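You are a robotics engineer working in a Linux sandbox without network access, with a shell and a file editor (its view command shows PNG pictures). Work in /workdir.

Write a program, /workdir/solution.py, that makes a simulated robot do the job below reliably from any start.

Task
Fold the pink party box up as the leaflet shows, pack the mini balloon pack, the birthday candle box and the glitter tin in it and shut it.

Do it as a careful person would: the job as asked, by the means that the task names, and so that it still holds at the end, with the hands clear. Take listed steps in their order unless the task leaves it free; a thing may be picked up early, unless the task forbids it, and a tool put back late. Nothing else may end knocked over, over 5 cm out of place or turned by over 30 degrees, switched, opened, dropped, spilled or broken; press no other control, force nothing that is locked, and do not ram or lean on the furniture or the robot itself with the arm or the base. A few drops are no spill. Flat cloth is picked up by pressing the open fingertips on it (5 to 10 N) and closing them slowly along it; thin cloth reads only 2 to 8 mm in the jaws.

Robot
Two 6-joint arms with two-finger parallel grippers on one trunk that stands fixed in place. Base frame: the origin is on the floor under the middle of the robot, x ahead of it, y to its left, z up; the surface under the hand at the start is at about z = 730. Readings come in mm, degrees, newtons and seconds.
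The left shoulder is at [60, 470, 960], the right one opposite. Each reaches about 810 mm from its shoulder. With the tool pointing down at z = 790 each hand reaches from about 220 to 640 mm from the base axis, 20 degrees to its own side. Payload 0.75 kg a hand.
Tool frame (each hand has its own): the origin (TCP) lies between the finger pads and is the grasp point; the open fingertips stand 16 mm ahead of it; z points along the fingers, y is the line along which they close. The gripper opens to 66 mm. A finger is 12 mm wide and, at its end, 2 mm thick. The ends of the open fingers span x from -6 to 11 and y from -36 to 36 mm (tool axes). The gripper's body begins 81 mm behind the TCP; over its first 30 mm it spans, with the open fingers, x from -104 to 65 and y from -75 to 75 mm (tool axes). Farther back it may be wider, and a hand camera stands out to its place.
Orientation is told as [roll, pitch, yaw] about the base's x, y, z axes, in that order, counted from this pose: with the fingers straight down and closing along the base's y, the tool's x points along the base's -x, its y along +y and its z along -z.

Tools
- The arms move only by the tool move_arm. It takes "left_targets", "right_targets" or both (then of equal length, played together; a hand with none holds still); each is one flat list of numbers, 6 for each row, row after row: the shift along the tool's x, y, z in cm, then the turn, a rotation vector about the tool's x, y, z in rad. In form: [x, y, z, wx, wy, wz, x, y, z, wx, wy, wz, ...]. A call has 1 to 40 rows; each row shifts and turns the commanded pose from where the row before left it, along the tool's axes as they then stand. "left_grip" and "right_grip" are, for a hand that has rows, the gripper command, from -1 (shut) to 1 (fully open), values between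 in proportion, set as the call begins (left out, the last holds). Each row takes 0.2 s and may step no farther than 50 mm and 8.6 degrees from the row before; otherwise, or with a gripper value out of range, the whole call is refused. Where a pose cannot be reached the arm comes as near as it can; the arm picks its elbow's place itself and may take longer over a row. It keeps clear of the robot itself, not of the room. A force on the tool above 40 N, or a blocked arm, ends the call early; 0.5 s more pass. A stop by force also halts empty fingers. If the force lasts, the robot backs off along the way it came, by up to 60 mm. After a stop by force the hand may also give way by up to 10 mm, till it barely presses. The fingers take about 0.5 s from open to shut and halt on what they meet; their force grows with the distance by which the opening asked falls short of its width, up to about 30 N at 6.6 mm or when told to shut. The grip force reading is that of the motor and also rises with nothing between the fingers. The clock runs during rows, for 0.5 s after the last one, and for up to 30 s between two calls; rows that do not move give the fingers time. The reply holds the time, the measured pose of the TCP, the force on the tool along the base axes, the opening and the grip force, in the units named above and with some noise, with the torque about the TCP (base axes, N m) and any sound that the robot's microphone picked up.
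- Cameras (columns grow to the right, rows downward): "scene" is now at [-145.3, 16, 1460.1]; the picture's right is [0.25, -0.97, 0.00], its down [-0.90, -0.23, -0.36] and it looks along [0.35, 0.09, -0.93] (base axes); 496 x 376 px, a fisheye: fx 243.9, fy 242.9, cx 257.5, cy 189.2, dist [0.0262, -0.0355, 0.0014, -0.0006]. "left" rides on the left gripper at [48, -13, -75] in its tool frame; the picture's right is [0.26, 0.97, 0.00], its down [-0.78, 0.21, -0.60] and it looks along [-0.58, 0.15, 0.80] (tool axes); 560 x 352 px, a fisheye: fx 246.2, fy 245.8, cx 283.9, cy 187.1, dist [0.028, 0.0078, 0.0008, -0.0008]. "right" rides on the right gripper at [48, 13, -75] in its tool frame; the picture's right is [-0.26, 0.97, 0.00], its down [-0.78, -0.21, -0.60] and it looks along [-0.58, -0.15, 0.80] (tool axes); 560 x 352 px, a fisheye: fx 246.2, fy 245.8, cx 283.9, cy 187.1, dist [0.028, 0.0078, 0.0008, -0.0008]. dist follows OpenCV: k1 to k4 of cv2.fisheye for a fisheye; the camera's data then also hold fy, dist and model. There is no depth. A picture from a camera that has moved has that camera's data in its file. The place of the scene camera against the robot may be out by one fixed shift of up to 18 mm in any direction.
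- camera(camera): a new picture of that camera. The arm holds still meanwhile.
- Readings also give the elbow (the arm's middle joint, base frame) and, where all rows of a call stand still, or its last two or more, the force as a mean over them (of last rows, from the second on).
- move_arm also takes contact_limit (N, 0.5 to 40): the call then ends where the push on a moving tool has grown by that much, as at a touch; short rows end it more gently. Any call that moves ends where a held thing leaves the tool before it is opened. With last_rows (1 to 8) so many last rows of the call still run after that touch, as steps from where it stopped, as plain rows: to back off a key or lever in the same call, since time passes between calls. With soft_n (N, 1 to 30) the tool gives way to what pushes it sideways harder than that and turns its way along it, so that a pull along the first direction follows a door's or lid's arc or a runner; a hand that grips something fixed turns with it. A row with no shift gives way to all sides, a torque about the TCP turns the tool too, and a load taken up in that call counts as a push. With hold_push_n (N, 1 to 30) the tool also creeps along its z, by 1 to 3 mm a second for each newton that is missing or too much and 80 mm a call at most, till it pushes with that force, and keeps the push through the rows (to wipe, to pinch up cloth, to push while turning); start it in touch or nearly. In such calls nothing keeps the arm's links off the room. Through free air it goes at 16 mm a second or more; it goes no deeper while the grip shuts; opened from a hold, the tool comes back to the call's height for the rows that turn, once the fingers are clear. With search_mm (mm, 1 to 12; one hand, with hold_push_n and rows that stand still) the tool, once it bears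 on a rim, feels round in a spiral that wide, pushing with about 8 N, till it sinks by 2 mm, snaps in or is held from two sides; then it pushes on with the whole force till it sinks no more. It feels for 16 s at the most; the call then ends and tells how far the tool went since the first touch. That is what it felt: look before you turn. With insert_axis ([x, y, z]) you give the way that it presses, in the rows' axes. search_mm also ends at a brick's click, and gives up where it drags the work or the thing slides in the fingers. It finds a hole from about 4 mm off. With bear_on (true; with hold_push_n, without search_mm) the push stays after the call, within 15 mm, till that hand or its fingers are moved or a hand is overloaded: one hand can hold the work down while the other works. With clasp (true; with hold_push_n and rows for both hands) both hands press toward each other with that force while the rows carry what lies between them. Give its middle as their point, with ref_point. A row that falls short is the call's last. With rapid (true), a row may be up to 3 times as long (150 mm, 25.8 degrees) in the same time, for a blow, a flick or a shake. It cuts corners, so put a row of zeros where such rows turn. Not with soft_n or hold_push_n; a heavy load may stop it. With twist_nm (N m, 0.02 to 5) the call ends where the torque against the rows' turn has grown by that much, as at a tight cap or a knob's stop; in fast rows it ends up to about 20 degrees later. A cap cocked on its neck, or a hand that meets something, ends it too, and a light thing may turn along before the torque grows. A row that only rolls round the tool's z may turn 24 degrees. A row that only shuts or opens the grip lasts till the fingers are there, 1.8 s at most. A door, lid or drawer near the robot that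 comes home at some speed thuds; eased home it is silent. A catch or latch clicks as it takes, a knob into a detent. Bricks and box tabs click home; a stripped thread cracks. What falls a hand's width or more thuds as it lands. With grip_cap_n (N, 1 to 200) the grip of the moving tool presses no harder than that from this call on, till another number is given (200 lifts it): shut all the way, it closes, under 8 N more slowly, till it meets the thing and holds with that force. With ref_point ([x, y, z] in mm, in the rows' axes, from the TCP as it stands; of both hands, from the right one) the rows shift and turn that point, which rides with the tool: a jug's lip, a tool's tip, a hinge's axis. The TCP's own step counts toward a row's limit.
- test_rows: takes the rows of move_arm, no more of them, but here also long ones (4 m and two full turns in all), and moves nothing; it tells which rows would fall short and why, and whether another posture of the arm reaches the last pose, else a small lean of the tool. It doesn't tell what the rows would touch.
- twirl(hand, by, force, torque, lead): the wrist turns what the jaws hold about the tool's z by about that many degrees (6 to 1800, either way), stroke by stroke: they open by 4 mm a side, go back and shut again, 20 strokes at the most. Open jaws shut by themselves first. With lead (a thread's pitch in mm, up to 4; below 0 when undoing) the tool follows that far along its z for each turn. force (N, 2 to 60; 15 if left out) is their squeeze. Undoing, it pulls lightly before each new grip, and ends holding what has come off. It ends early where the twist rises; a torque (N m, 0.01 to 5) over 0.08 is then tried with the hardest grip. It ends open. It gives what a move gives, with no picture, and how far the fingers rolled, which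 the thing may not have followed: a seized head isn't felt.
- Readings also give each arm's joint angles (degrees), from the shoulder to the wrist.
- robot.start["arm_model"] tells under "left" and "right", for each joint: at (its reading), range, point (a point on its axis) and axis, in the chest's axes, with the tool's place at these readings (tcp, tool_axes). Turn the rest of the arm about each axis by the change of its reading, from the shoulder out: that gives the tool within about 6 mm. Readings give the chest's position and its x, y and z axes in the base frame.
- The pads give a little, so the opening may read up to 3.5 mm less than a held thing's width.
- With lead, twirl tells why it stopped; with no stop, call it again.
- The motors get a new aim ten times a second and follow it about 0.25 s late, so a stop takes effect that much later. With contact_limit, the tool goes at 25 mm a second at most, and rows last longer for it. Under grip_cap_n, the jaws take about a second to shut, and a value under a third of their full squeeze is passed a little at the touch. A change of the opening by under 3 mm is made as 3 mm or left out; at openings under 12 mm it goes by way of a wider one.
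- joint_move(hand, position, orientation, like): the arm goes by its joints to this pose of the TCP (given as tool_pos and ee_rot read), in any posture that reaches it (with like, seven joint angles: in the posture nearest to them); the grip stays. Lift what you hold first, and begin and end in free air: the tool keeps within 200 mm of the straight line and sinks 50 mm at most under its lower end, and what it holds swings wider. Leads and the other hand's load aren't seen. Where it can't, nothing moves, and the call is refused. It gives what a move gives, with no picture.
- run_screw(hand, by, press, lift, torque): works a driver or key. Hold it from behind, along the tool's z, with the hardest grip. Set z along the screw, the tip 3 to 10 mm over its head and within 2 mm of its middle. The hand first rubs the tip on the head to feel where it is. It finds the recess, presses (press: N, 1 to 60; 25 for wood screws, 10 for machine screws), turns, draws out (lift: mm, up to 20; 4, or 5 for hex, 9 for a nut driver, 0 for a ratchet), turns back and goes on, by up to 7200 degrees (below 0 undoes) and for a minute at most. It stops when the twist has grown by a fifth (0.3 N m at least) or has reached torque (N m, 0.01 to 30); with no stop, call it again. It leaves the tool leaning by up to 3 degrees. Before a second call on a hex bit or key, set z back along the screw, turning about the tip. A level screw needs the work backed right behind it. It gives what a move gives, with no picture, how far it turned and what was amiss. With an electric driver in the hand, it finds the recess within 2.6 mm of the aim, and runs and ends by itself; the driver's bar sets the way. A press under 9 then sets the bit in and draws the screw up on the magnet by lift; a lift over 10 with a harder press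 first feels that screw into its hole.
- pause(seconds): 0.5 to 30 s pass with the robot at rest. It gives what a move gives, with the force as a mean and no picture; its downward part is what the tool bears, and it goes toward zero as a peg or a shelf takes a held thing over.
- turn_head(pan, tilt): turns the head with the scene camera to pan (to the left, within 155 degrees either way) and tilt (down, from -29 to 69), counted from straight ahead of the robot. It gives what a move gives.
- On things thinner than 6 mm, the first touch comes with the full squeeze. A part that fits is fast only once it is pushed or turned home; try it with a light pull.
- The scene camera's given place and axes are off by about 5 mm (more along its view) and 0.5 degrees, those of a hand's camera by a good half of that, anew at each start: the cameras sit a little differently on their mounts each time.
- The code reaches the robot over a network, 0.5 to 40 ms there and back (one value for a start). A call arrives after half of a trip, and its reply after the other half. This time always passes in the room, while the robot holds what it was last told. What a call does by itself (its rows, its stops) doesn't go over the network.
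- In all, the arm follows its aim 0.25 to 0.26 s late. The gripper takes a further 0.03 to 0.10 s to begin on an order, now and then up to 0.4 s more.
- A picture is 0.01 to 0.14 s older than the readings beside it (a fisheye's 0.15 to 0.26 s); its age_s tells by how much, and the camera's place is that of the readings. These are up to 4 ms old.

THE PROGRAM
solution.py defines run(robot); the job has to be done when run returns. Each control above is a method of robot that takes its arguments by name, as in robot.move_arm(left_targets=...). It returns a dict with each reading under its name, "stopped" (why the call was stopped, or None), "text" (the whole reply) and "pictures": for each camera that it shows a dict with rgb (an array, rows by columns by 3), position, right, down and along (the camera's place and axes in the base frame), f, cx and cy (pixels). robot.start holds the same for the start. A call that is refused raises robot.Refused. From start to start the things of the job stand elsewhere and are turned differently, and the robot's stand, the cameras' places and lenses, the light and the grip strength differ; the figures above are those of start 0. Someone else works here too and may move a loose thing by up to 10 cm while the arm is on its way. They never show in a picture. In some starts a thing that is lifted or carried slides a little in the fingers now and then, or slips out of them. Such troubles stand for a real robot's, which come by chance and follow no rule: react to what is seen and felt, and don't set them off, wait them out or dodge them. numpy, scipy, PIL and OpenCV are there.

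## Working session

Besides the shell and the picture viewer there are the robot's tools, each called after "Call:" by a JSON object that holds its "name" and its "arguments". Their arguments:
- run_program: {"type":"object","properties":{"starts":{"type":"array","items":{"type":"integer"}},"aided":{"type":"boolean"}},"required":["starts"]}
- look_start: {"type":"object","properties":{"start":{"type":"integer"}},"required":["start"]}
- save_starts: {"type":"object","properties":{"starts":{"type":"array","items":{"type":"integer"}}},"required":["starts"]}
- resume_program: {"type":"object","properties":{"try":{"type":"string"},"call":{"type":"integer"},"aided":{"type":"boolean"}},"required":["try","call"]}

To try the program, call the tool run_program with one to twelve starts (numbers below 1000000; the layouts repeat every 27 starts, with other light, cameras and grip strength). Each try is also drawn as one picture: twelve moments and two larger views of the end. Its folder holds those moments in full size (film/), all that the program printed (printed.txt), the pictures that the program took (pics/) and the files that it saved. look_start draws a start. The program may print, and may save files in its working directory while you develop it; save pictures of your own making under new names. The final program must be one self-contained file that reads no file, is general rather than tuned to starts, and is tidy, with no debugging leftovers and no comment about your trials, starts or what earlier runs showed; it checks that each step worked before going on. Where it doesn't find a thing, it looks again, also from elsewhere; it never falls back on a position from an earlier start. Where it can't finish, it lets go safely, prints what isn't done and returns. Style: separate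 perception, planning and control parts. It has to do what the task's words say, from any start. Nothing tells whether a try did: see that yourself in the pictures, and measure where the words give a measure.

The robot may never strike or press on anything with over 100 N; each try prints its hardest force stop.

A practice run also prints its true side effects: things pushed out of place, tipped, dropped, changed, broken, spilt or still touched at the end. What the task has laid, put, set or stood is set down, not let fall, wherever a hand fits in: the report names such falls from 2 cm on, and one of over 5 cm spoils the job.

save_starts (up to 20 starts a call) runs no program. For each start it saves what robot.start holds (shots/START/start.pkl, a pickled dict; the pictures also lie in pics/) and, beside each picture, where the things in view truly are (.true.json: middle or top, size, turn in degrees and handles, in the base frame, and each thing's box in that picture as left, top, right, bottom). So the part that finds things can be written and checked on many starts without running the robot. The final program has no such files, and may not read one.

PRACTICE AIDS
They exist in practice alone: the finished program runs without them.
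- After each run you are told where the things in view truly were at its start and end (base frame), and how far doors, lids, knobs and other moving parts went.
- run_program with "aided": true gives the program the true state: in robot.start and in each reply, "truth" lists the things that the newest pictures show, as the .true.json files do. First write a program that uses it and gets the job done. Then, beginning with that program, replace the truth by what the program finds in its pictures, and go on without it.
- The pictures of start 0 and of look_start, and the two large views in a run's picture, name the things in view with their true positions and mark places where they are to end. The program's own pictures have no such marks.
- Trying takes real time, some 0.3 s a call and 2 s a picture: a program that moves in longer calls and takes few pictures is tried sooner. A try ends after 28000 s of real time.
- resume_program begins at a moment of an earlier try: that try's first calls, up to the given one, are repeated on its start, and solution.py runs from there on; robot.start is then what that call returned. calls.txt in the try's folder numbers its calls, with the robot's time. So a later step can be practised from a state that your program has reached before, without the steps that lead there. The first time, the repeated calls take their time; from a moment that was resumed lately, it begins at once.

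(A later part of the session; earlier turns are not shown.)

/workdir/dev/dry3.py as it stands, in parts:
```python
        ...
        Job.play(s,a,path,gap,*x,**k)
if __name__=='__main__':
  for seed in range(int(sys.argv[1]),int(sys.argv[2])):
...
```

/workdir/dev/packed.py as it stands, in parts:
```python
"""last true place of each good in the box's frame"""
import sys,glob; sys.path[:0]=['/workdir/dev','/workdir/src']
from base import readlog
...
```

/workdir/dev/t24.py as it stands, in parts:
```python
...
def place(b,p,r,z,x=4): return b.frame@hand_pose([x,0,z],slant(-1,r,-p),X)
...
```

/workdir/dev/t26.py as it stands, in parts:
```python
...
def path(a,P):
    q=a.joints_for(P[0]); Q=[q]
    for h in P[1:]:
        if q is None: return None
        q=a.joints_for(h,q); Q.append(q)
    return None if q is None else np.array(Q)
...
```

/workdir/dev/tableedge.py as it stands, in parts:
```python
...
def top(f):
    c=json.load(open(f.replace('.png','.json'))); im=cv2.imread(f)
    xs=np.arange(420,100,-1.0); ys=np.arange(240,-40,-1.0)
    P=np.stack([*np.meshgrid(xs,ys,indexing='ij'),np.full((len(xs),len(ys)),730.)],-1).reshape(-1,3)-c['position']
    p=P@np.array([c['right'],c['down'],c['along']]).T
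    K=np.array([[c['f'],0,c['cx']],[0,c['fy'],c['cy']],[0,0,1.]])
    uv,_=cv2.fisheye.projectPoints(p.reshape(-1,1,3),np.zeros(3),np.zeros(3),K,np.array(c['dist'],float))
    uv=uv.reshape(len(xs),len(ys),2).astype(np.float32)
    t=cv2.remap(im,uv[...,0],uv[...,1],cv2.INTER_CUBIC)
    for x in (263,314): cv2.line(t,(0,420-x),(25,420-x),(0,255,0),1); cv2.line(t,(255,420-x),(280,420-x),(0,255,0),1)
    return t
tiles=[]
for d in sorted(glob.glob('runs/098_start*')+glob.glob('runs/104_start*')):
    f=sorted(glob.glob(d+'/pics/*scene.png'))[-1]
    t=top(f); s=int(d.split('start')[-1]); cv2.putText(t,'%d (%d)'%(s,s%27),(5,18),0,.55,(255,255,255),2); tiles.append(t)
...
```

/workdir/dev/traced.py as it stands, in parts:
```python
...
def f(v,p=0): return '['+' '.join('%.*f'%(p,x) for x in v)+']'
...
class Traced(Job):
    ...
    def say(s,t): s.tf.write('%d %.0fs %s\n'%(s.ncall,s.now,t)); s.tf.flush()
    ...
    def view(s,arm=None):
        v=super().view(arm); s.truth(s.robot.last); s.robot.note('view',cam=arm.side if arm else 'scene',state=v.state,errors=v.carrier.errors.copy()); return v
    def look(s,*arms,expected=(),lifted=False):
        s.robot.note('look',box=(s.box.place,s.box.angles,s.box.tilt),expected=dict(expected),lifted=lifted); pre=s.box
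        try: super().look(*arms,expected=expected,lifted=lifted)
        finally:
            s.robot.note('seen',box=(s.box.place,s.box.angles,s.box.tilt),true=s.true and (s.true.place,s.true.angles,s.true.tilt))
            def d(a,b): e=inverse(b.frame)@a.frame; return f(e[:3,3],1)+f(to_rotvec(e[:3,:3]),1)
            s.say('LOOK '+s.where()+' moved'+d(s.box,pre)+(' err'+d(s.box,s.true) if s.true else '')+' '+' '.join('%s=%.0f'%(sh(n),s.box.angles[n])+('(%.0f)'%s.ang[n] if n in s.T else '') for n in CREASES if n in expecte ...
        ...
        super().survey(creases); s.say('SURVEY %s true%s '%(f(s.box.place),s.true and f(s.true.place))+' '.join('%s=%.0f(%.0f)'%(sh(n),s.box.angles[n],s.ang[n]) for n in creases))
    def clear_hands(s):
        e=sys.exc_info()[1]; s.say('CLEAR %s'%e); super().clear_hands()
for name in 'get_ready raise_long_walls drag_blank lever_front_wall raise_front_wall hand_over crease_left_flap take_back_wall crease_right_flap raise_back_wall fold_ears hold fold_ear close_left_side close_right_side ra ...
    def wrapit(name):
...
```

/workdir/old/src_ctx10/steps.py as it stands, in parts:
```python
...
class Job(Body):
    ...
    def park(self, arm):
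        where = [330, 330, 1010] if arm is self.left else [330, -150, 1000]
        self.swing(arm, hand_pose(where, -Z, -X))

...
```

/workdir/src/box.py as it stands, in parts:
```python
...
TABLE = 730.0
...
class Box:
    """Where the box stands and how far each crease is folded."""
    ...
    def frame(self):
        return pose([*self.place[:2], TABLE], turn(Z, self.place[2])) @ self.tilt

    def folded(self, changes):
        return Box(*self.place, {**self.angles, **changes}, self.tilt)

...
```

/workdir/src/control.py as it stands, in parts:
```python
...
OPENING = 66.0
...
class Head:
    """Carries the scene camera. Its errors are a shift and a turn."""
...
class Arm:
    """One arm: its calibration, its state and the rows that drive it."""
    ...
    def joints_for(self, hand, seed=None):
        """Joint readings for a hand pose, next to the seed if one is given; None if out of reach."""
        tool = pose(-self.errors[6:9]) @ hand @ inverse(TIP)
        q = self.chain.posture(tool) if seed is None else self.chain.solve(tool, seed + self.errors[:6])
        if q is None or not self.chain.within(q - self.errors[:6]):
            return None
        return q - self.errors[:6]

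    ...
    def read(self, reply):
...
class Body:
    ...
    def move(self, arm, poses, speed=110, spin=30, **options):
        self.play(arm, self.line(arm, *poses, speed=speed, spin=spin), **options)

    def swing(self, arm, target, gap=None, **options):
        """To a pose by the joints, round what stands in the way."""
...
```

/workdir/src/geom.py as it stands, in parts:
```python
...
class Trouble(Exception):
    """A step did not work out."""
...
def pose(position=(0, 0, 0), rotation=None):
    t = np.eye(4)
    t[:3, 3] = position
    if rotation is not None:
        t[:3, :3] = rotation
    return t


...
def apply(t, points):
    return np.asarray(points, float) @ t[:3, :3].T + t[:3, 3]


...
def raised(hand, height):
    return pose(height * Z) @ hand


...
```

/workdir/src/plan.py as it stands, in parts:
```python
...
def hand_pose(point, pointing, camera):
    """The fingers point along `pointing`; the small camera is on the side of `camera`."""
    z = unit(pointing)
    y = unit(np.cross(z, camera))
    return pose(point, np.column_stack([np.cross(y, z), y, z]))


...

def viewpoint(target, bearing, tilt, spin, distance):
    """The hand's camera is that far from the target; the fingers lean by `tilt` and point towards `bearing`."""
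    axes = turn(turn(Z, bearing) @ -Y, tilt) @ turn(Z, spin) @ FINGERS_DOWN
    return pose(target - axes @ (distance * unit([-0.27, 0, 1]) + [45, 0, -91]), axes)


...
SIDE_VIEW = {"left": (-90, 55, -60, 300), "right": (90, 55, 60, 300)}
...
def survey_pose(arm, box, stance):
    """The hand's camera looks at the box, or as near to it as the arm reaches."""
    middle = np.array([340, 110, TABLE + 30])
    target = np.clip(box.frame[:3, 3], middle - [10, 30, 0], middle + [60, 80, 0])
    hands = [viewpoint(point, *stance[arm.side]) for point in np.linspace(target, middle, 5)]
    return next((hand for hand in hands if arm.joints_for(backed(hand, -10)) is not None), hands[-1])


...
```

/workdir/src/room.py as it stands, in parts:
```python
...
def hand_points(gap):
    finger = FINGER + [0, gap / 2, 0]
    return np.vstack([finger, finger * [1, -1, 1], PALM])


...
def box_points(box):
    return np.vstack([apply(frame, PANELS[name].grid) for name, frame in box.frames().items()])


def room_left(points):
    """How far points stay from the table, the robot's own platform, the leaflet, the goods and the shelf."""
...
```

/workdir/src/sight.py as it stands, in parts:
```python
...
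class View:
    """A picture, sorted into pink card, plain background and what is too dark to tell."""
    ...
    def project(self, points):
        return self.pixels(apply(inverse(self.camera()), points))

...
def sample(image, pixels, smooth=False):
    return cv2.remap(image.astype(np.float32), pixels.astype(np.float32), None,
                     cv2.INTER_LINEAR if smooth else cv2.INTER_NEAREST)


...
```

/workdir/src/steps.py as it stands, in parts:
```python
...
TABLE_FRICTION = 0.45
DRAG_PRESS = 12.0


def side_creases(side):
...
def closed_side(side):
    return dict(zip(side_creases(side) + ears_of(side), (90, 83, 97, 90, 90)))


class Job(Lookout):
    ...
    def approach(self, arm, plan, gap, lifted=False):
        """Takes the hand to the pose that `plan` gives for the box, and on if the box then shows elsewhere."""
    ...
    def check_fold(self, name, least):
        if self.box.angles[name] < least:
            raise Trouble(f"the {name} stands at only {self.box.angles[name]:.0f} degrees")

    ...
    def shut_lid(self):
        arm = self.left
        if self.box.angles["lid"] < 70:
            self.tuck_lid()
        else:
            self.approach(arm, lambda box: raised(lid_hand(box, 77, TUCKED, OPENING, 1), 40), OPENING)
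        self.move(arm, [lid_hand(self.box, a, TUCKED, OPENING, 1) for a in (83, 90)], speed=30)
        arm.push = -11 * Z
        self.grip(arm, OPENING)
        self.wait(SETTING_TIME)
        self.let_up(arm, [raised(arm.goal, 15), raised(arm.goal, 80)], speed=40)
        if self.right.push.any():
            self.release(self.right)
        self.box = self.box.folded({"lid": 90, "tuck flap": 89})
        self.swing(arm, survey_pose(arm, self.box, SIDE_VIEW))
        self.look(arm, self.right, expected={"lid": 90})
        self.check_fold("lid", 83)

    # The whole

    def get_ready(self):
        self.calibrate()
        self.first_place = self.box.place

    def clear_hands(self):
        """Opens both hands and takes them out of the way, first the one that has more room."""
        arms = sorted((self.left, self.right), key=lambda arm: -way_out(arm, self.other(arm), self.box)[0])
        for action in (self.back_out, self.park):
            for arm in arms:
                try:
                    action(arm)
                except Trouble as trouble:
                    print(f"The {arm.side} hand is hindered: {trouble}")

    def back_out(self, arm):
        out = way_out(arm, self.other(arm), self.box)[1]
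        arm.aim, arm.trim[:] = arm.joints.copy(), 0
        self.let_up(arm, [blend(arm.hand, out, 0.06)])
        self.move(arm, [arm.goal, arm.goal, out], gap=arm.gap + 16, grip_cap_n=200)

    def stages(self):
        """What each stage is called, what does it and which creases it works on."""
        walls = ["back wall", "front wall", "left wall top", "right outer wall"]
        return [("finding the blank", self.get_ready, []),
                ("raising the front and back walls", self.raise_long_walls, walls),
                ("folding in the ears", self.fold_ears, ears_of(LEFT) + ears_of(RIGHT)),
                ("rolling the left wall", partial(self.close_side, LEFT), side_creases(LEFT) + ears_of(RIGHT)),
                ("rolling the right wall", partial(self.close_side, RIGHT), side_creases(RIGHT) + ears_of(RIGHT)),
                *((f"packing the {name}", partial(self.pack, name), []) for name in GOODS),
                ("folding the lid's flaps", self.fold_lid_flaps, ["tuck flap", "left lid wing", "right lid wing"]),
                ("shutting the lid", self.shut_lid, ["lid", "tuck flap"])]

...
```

```bash
cd /workdir && cp -r src old/src_104 && sed -n 130,329p src/sight.py
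```

```text
    keep, found = keep[np.isfinite(found)], found[np.isfinite(found)]
    return RIM_PANEL[keep], points[keep], np.einsum("ni,nij->nj", normals[keep], slopes[keep]), found


def box_slopes(box, panels, points, slopes):
    """How the misfit changes with x, y, yaw, height, roll, pitch and each crease."""
    frames = box.frames()
    floor = frames["floor"]
    axes = np.array([Z, floor[:3, 0], floor[:3, 1]] + [frames[name][:3, :3] @ PANELS[name].axis for name in CREASES])
    pivots = np.array([[*box.place[:2], TABLE], floor[:3, 3], floor[:3, 3]]
                      + [apply(frames[name], PANELS[name].crease) for name in CREASES])
    turns = np.radians(np.cross(points, slopes) @ axes.T - slopes @ np.cross(axes, pivots).T)
    folds = turns[:, 3:] * CARRIES[panels]
    return np.column_stack([slopes[:, :2], turns[:, 0], slopes @ floor[:3, 2], turns[:, 1:3], folds])


def camera_slopes(view, points, slopes):
    """How the misfit changes with the errors of what carries the camera."""
    errors, back = view.carrier.errors, inverse(view.camera())
    moves = np.array([view.camera(errors + 0.01 * step) @ back for step in np.eye(len(errors))])
    spins = moves[:, [2, 0, 1], [1, 2, 0]]
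    return -100 * (np.cross(points, slopes) @ spins.T + slopes @ moves[:, :3, 3].T)


def changed(box, step):
    angles = {name: box.angles[name] + change for name, change in zip(CREASES, step[6:])}
    return Box(*(box.place + step[:3]), angles, box.tilt @ pose(step[3] * Z, from_rotvec([*step[4:6], 0])))


def fit_outline(views, box, doubt, reaches, carriers=()):
    """The box fitted to the pictures; the errors of the carriers are fitted along with it."""
    first = np.cumsum([len(doubt)] + [len(carrier.errors) for carrier in carriers])
    prior = np.concatenate([doubt] + [carrier.doubt for carrier in carriers]) ** -2.0
    offset = np.concatenate([np.zeros(len(doubt))] + [carrier.errors for carrier in carriers])
    for reach in reaches:
        rows, misfits, noises = [], [], []
        for view in views:
            near = max(3.0, reach * view.carrier.closeness)
            panels, points, slopes, misfit = outline_misfit(view, box, near)
            block = np.zeros((len(misfit), len(prior)))
            block[:, :len(doubt)] = box_slopes(box, panels, points, slopes)
            if view.carrier in carriers:
                i = carriers.index(view.carrier)
                block[:, first[i]:first[i + 1]] = camera_slopes(view, points, slopes)
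            rows.append(block)
            misfits.append(misfit)
            noises.append(np.hypot(0.1 * near, 0.5 * np.linalg.norm(slopes, axis=1)))
        noise = np.concatenate(noises)
        rows, misfit, step = np.vstack(rows) / noise[:, None], np.concatenate(misfits) / noise, np.zeros(len(prior))
        for bound in (6, 4, 3, 2, 2, 2):
            weighted = rows.T * (0.15 / (1 + ((misfit - rows @ step) / bound) ** 2) ** 2)
            step = np.linalg.solve(weighted @ rows + np.diag(prior), weighted @ misfit - prior * offset)
        offset += step
        box = changed(box, step[:len(doubt)])
        for carrier, a, b in zip(carriers, first, first[1:]):
            carrier.errors = offset[a:b].copy()
    return box


def doubt_of(box, place, lift=0.0, loose=()):
    """How far the box may be from where it is thought to be, in the order of `changed`."""
    def give(name):
        lying = not lift and all(abs(box.angles[crease]) < 4 for crease in carried_by(name)[:-1])
        return 12 if name in loose else 0.05 if lying else 1.5
    return np.array([place, place, place / 2, lift, lift / 2, lift / 2] + [give(name) for name in CREASES]) + 0.01


def search_table(view, box, reach, yaws):
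    """Where within reach the box matches the pink in a picture best."""
    step, size = 4.0, 320
    evidence = view.card.astype(np.float32) - view.ground
    around = sample(evidence, view.from_above(box.place, size + reach, step, TABLE), True)
    inner, best = view.from_above(box.place, size, step, TABLE), (-np.inf, None)
    for yaw in yaws:
        shape = sample(shadow(view, Box(*(box.place + yaw * Z), box.angles, box.tilt)), inner, True)
        _, score, _, (column, row) = cv2.minMaxLoc(cv2.matchTemplate(around, shape, cv2.TM_CCORR))
        if score > best[0]:
            best = score, box.place + [row * step - reach, column * step - reach, yaw]
    return Box(*best[1], box.angles, box.tilt)


def match(views, box):
    """How much pink, less how much background, the box would cover in the pictures."""
    masks = [shadow(view, box) > 0 for view in views]
    return sum((int(view.card[mask].sum()) - int(view.ground[mask].sum())) / view.carrier.closeness ** 2
               for view, mask in zip(views, masks))


def bare_share(view, box):
    """The share of the box's place in a picture at which the background shows."""
    mask = shadow(view, box) > 0
    return (view.ground[mask].sum() + 1) / (view.ground[mask].sum() + view.card[mask].sum() + 1)


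def shows(views, box):
    """Whether the box is to be seen at that place in one of the pictures."""
    return any(view.card[shadow(view, box) > 0].sum() > 400 and bare_share(view, box) < 0.3 for view in views)


def blur(view, box):
    """How far the outline in a picture lies from the box's, as a rule (px)."""
    misfit = outline_misfit(view, box, 4)[3]
    return np.median(np.abs(misfit)) if len(misfit) > 20 else np.inf


def scan_crease(views, box, name, expected):
    """The fold of one crease that matches best; where the pictures do not tell, the expected one stays."""
    angles = [expected] + [expected + change for change in range(-104, 105, 8) if -4 < expected + change < 108]
    return box.folded({name: max(angles, key=lambda a: match(views, box.folded({name: a})) - 6 * abs(a - expected))})


def track(views, box, loose=(), lifted=False):
    """The box as the pictures show it; the first is the scene's. `loose` names the creases that were worked on."""
    def refined(guess):
        for name in loose:
            guess = scan_crease(views, guess, name, box.angles[name])
        guess = fit_outline(views, guess, doubt_of(guess, 8, 8 * lifted), (30, 20, 12))
        return fit_outline(views, guess, doubt_of(guess, 4, 4 * lifted, loose), (12, 8, 5, 3))
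    found = [refined(box)]
    if not lifted and bare_share(views[0], found[0]) > 0.06:
        moved = box
        for reach, yaws in ((160, range(-48, 49, 6)), (32, range(-6, 7, 3))):
            moved = search_table(views[0], moved, reach, yaws)
        found.append(refined(moved))
    return max(found, key=lambda guess: match(views, guess))


def recover(views, box, loose):
    """Tracks a box that lies on the table after a mishap: first for its place, then for its folds."""
    place = track(views, Box(*box.place, box.angles), loose).place
    return track(views, Box(*place, box.angles), 2 * loose)


# ---------------------------------------------------------------------------
# Perception: the goods
# ---------------------------------------------------------------------------

SHELF_SIDE = -330.0


def goods_mask(view, name):
    red, green, blue = view.rgb.transpose(2, 0, 1)
    total = red + green + blue + 40
    if name == "balloon pack":
        return (blue - red > 0.1 * total) & (blue - green > 0.04 * total)
    if name == "candle box":
        return (green - blue - 0.8 * np.abs(red - green) > 0.095 * total) & (red > green - 0.02 * total)
    return (green - red > 0.06 * total) & (green - blue > 0.07 * total)


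def goods_rim(name):
    length, width, height = GOODS[name]
    if name == "glitter tin":
        outline = np.array([turn(Z, a) @ X * length / 2 for a in range(0, 360, 10)])
    else:
        corners = np.array([(1, 1, 0), (-1, 1, 0), (-1, -1, 0), (1, -1, 0)]) * [length / 2, width / 2, 0]
        outline = np.linspace(corners, np.roll(corners, 1, 0), 6)[1:].reshape(-1, 3)
    return np.vstack([outline, outline + height * Z])


def spot_goods(views, name, near, reach):
    """The place within reach where the thing's colour shows best, or None. `near` also tells its top's height."""
    step, radius = 3.0, GOODS[name][0] / 2
    maps = [sample(goods_mask(view, name), view.from_above(near, reach + 60, step, near[2])) for view in views]
    ticks = np.arange(-60, 61, step)
    distance = np.hypot(ticks[:, None], ticks)
    disc = ((distance < radius) - 1.0 * (np.abs(distance - radius - 16) < 8)) / (distance < radius).sum()
    score = np.minimum(cv2.matchTemplate(np.max(maps, 0), disc.astype(np.float32), cv2.TM_CCORR), 0.7)
    offsets = np.moveaxis(np.indices(score.shape), 0, -1) * step - reach
    score[near[1] + offsets[..., 1] < SHELF_SIDE] = 0
    best = np.unravel_index((score - np.linalg.norm(offsets, axis=-1) / 1500).argmax(), score.shape)
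    return np.array([*(near[:2] + offsets[best]), near[2]]) if score[best] > 0.2 else None


def fit_goods(views, name, top, levels):
    """The frame under a thing that was spotted at `top` and lies on one of the levels, or None."""
    body, ways = goods_rim(name), np.array([(turn(Z, a) @ X)[:2] for a in range(0, 360, 10)]).T
    ring = top + np.array([turn(Z, a) @ X * (GOODS[name][0] / 2 + 26) for a in range(0, 360, 15)])
    extents = []
    for view in views:
        region = cv2.fillPoly(np.zeros(view.card.shape, np.uint8), [np.int32(view.project(ring))], 1)
        _, labels, stats, _ = cv2.connectedComponentsWithStats(region * goods_mask(view, name))
        areas = stats[1:, cv2.CC_STAT_AREA]
        if areas.sum() > 0.06 * region.sum() > 0:
            pixels = np.argwhere(np.isin(labels, 1 + np.flatnonzero(areas > 0.02 * areas.max() + 2)))[:, ::-1]
            extents.append((view, (pixels @ ways).max(0)))
    if not extents:
        return None

    def misfit(x, level):
        points = apply(pose([*x[:2], level], turn(Z, x[2])), body)
        excess = [(view.project(points) @ ways).max(0) - extent - x[3] for view, extent in extents]
        return np.concatenate(excess + [4 * x[3:]])

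    def fit_on(level):
        yaws = (0,) if name == "glitter tin" else (0, 45, 90, 135)
        fits = [least_squares(misfit, [*top[:2], yaw, 0], loss="cauchy", args=(level,), max_nfev=25) for yaw in yaws]
        x, y, yaw, rim_width = min(fits, key=lambda fit: fit.cost).x
        return abs(rim_width - 0.3) + 0.8 * levels.index(level), pose([x, y, level], turn(Z, yaw))
    return min(map(fit_on, levels), key=lambda fit: fit[0])[1]
```

```bash
cd /workdir && cat > dev/edgeprof.py <<'EOF'
import sys,glob,json,cv2,numpy as np
sys.path[:0]=['/workdir/src']
from steps import *
def load(f):
    c=json.load(open(f.replace('.png','.json'))); c['rgb']=cv2.imread(f)[...,::-1].copy()
    axes=np.array([c['right'],c['down'],c['along']]).T
    return View(c,Head(),pose(c['position'],Rotation.from_matrix(axes).as_matrix()))
if __name__=='__main__':
    np.set_printoptions(linewidth=250)
    xs=np.arange(380,199,-6.)
    print('   ',xs.astype(int))
    for d in sorted(glob.glob('runs/098_start*')+glob.glob('runs/104_start*')):
        v=load(sorted(glob.glob(d+'/pics/*scene.png'))[0]); s=int(d.split('start')[-1])
        grid=np.stack(np.broadcast_arrays(xs[:,None],np.arange(20,200,4.),TABLE),-1)
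        red=sample(v.rgb[...,0],v.project(grid),True)
        p=np.median(red,1); print('%2d '%(s%27),(100*p/np.median(p[:8])).astype(int))
EOF
python3 dev/edgeprof.py
```

```text
    [380 374 368 362 356 350 344 338 332 326 320 314 308 302 296 290 284 278 272 266 260 254 248 242 236 230 224 218 212 206 200]
11  [ 95  98  99  99 100 101 101 101 101 101 100 100  99  99  98  96  91  86  84  83  83  82  81  79  76  73  65  39  26  26  26]
12  [ 99  99  99  99 100 100 101 101 101 101 101 100 100  99  98  96  95  92  91  89  86  81  79  77  71  40  26  26  26  25  25]
13  [103  99  97  97 100 101 100  98  98  98  98  98  98  99  98  97  95  93  91  90  89  87  85  81  79  72  45  28  27  27  27]
14  [ 99  99 100 100 100 100  99  99  98  98  99 100 103  98  89  74  48  37  38  39  39  40  39  36  34  34  34  34  35  35  35]
15  [ 99 100 100 100 100  99  99  98  98  99 100  99  97  96  97  97  98  96  94  88  82  82  82  81  75  62  44  28  27  27  28]
16  [ 99  96  97  99 100 101 101 100 100 100  99  99  99  98  98  97  96  93  89  87  87  84  82  81  80  76  53  29  25  25  25]
17  [103 102 101 100  99  95  96  96  98 101 102 102 102 102 102  99  96  97  97  97  95  94  91  90  89  88  87  76  44  27  26]
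18  [104 103 100  99 100  99  98  96  96  97  98  99  99  98  97  96  94  92  91  91  91  90  80  56  33  27  27  27  27  27  28]
19  [ 99  99 100 100 100  99 100  99  99  99  98  96  93  90  87  85  83  83  83  83  81  65  34  24  24  24  24  24  25  25  25]
20  [ 99  98 100 100  99 100 100  99  94  92  92  92  93  94  94  94  93  91  89  87  86  85  85  85  84  77  45  26  26  26  26]
21  [ 97  97  99  99 100 100 102 103 103 102 102 102 102 102 101 100 100  98  97  95  90  85  84  82  81  80  79  68  38  27  27]
22  [ 98  97  98  99 100 101 101 101 101  97  96  96  96  96  95  93  92  91  90  89  87  85  84  84  80  62  33  25  26  26  26]
23  [100 100 100 100  99  98  96  96  95  96  95  94  93  92  90  86  83  81  80  81  81  71  50  30  25  25  25  25  25  25  26]
24  [100 100  99 100  99  98  99 101 101 101 101 101 101 100 100  99  97  95  93  91  89  87  84  81  79  77  73  52  31  26  26]
25  [100 100 100 100  99  99  99  98  98  99 100 101 100  99  97  95  93  93  92  90  90  90  75  58  38  28  27  27  27  28  28]
26  [100 100 100 100  99  99  99  97  94  93  94  96  96  95  93  92  90  87  84  82  81  81  82  76  62  50  34  27  26  27  28]
 0  [101 101  98  97  98  99 100 100 100 101 101 101 100  98  97  95  95  93  91  88  86  83  79  60  33  25  25  25  25  25  25]
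 1  [101 100 100  99  97  97  98 100 101 101 101 102 102 101 100  98  97  96  93  92  90  87  83  75  69  58  34  26  26  26  26]
 2  [ 99  99  99  99 100 100 100 100 100 100 100 100  97  93  88  84  84  84  83  82  82  82  79  70  44  28  26  26  26  26  26]
 3  [100  99  99 100  99  99 100 100  99  99  99  99  95  92  94  95  96  95  93  91  88  85  82  79  74  71  70  66  48  28  25]
 4  [ 98  98  98  99 100 103 104 105 104 103 103 103 102 101 100  99  98  96  93  90  87  87  87  88  81  62  48  30  26  26  26]
 5  [ 97  98  99 100 101 101 100  99  99  99  99  99  99 101 101  89  78  62  42  37  39  40  41  42  40  35  33  32  33  33  34]
 6  [ 98  99 100 101 101 100  98  96  93  93  93  95  95  95  94  93  92  91  89  87  86  86  87  79  64  53  36  27  26  26  27]
 7  [ 97  97  97  99 100 101 101 102 101 101 101 101 100  99  97  96  94  93  88  81  80  80  78  76  68  44  28  27  27  27  27]
```

```bash
cd /workdir && python3 - <<'EOF'
import re
def sub(path,a,b):
    s=open(path).read(); assert s.count(a)==1,(path,a,s.count(a)); open(path,'w').write(s.replace(a,b))
sub('src/sight.py','''

# ---------------------------------------------------------------------------
# Perception: the goods
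''','''

# ---------------------------------------------------------------------------
# Perception: the table
# ---------------------------------------------------------------------------

TABLE_THICKNESS = 28.0


def table_edge(view, y):
    """The x of the table's near edge, from where the light wood begins in the scene picture on the line at that y."""
    xs = np.arange(170.0, 420.0, 2)
    strip = np.stack(np.broadcast_arrays(xs[:, None], y + np.arange(-40, 41, 4), TABLE - TABLE_THICKNESS), -1)
    light = np.median(sample(view.rgb[..., 0], view.project(strip), True), axis=1)
    return xs[np.argmax(light >= 0.55 * np.median(light[-30:]))]


# ---------------------------------------------------------------------------
# Perception: the goods
''')
sub('src/plan.py','''def viewpoint(''','''def front_push(box, way):
    """Both fingers lie against the front wall's top edge and have pushed the box on by that way."""
    return box.frame @ hand_pose([way - 64, 0, 36], -Z, -X)


def viewpoint(''')
sub('src/steps.py','''        self.box = self.box.folded({"lid": 90, "tuck flap": 89})
        self.swing(arm, survey_pose(arm, self.box, SIDE_VIEW))
        self.look(arm, self.right, expected={"lid": 90})
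        self.check_fold("lid", 83)
''','''        self.box = self.box.folded({"lid": 90, "tuck flap": 89})
        self.check_shut()

    def check_shut(self):
        self.swing(self.left, survey_pose(self.left, self.box, SIDE_VIEW))
        self.look(self.left, self.right, expected={"lid": 90})
        self.check_fold("lid", SHUT)

    def overhang(self):
        """How far the box juts over the table's near edge."""
        self.park(self.left)
        corners = apply(self.box.frame, [[-53, -85, 0], [-53, 85, 0]])
        return table_edge(self.view(), self.box.place[1] + 150) - corners[:, 0].min()

    def slide_inwards(self):
        """Pushes the shut box farther onto the table if it juts over the edge."""
        if self.box.angles["lid"] < SHUT:
            self.shut_lid()
        arm, overhang = self.left, self.overhang()
        if overhang < 0:
            return
        self.approach(arm, lambda box: raised(front_push(box, -14), 60), OPENING)
        box, way = self.box, min(overhang + 20, 70)
        self.move(arm, [front_push(box, -14)], speed=70)
        self.move(arm, [raised(front_push(box, way), 3)], speed=35)
        self.box = Box(*(box.place + way * box.frame[:3, 0]), box.angles)
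        self.move(arm, [raised(front_push(self.box, -14), height) for height in (5, 70)], speed=70)
        self.check_shut()
        if self.overhang() > 0:
            raise Trouble("the box still juts over the table's edge")
''')
sub('src/steps.py','''DRAG_PRESS = 12.0
''','''DRAG_PRESS = 12.0
SHUT = 83.0
''')
sub('src/steps.py','''                ("shutting the lid", self.shut_lid, ["lid", "tuck flap"])]''','''                ("shutting the lid", self.shut_lid, ["lid", "tuck flap"]),
                ("sliding the box in from the table's edge", self.slide_inwards, ["lid", "tuck flap"])]''')
sub('dev/traced.py',"fold_wing shut_lid'","fold_wing shut_lid slide_inwards'")
sub('dev/traced.py',"    def clear_hands(s):","    def overhang(s):\n        o=super().overhang(); s.say('OVERHANG %.0f box%s'%(o,f(s.box.place))); return o\n    def clear_hands(s):")
EOF
cat > dev/edgetest.py <<'EOF'
from edgeprof import *
for d in sorted(glob.glob('runs/09[578]_start*')+glob.glob('runs/104_start*'),key=lambda d:int(d.split('start')[-1])%27):
    v=load(sorted(glob.glob(d+'/pics/*scene.png'))[-1]); s=int(d.split('start')[-1])
    print('%d:%d'%(s%27,table_edge(v,255)),end='  ')
import pickle
start=pickle.load(open('shots/5/start.pkl','rb')); a=Arm(start,'left'); print()
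for x,y,yaw in ((315,105,0),(300,90,5),(335,120,-5),(305,120,-6)):
    b=Box(x,y,yaw,{**closed_side(1),**closed_side(-1),'front wall':90,'back wall':90,'lid':90,'tuck flap':89,'left lid wing':95,'right lid wing':95}); T=cKDTree(box_points(b))
    for h in (raised(front_push(b,-14),60),front_push(b,-14),front_push(b,0),front_push(b,70)):
        q=a.joints_for(h); p=apply(h,hand_points(66)); print(h[:3,3].round(),None if q is None else q.round(),'room %.0f box %.1f'%(room_left(p),T.query(p)[0].min()))
EOF
python3 dev/edgetest.py
```

```text
0:240  0:248  1:230  1:242  2:250  2:248  3:246  3:226  4:242  4:238  5:284  5:288  6:250  6:246  7:250  7:256  8:216  9:228  10:256  11:240  11:264  12:246  12:242  13:230  13:240  14:286  14:304  15:250  15:246  16:238  16:236  17:248  17:230  18:250  18:250  19:260  20:236  21:228  22:232  22:234  23:244  23:260  24:246  24:232  25:250  25:252  26:226  26:240  
[237. 105. 826.] [ 64.  21. 105.   0.  54.  64.] room 50 box 45.0
[237. 105. 766.] [ 64.  29. 107.   0.  45.  64.] room 24 box 14.2
[251. 105. 766.] [ 62.  29. 105.   0.  45.  62.] room 26 box 2.5
[321. 105. 766.] [54. 35. 95.  0. 50. 54.] room 36 box 0.9
[222.  83. 826.] [ 67.  23. 101.   0.  55.  72.] room 32 box 45.0
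[222.  83. 766.] [ 67.  30. 103.   0.  46.  72.] room 17 box 14.2
[236.  84. 766.] [ 65.  31. 102.   0.  47.  70.] room 24 box 2.5
[306.  91. 766.] [57. 35. 94.  0. 51. 62.] room 36 box 0.9
[257. 127. 826.] [ 60.  20. 107.   0.  53.  55.] room 65 box 45.0
[257. 127. 766.] [ 60.  27. 109.   0.  44.  55.] room 28 box 14.2
[271. 126. 766.] [ 58.  28. 107.   0.  45.  53.] room 36 box 2.5
[341. 119. 766.] [51. 35. 95.  0. 50. 46.] room 36 box 0.9
[227. 128. 826.] [ 64.  18. 111.   0.  52.  58.] room 36 box 45.0
[227. 128. 766.] [ 64.  25. 113.   0.  42.  57.] room 21 box 14.2
[241. 127. 766.] [ 62.  26. 111.   0.  43.  56.] room 24 box 2.5
[311. 119. 766.] [ 54.  32. 100.   0.  48.  48.] room 36 box 0.9
```

```bash
cd /workdir && sed -i 's/light >= 0.55 \* np.median/light >= 0.6 * np.median/' src/sight.py && cat > solution.py <<'EOF'
import sys; sys.path.insert(0,'/workdir/dev')
from traced import *
class Forced(Traced):
    once=True
    def overhang(s):
        o=super().overhang()
        if s.once: s.once=False; return max(o,8)
        return o
def run(robot):
    Forced(robot).run()
EOF
```

```text
(no output)
```

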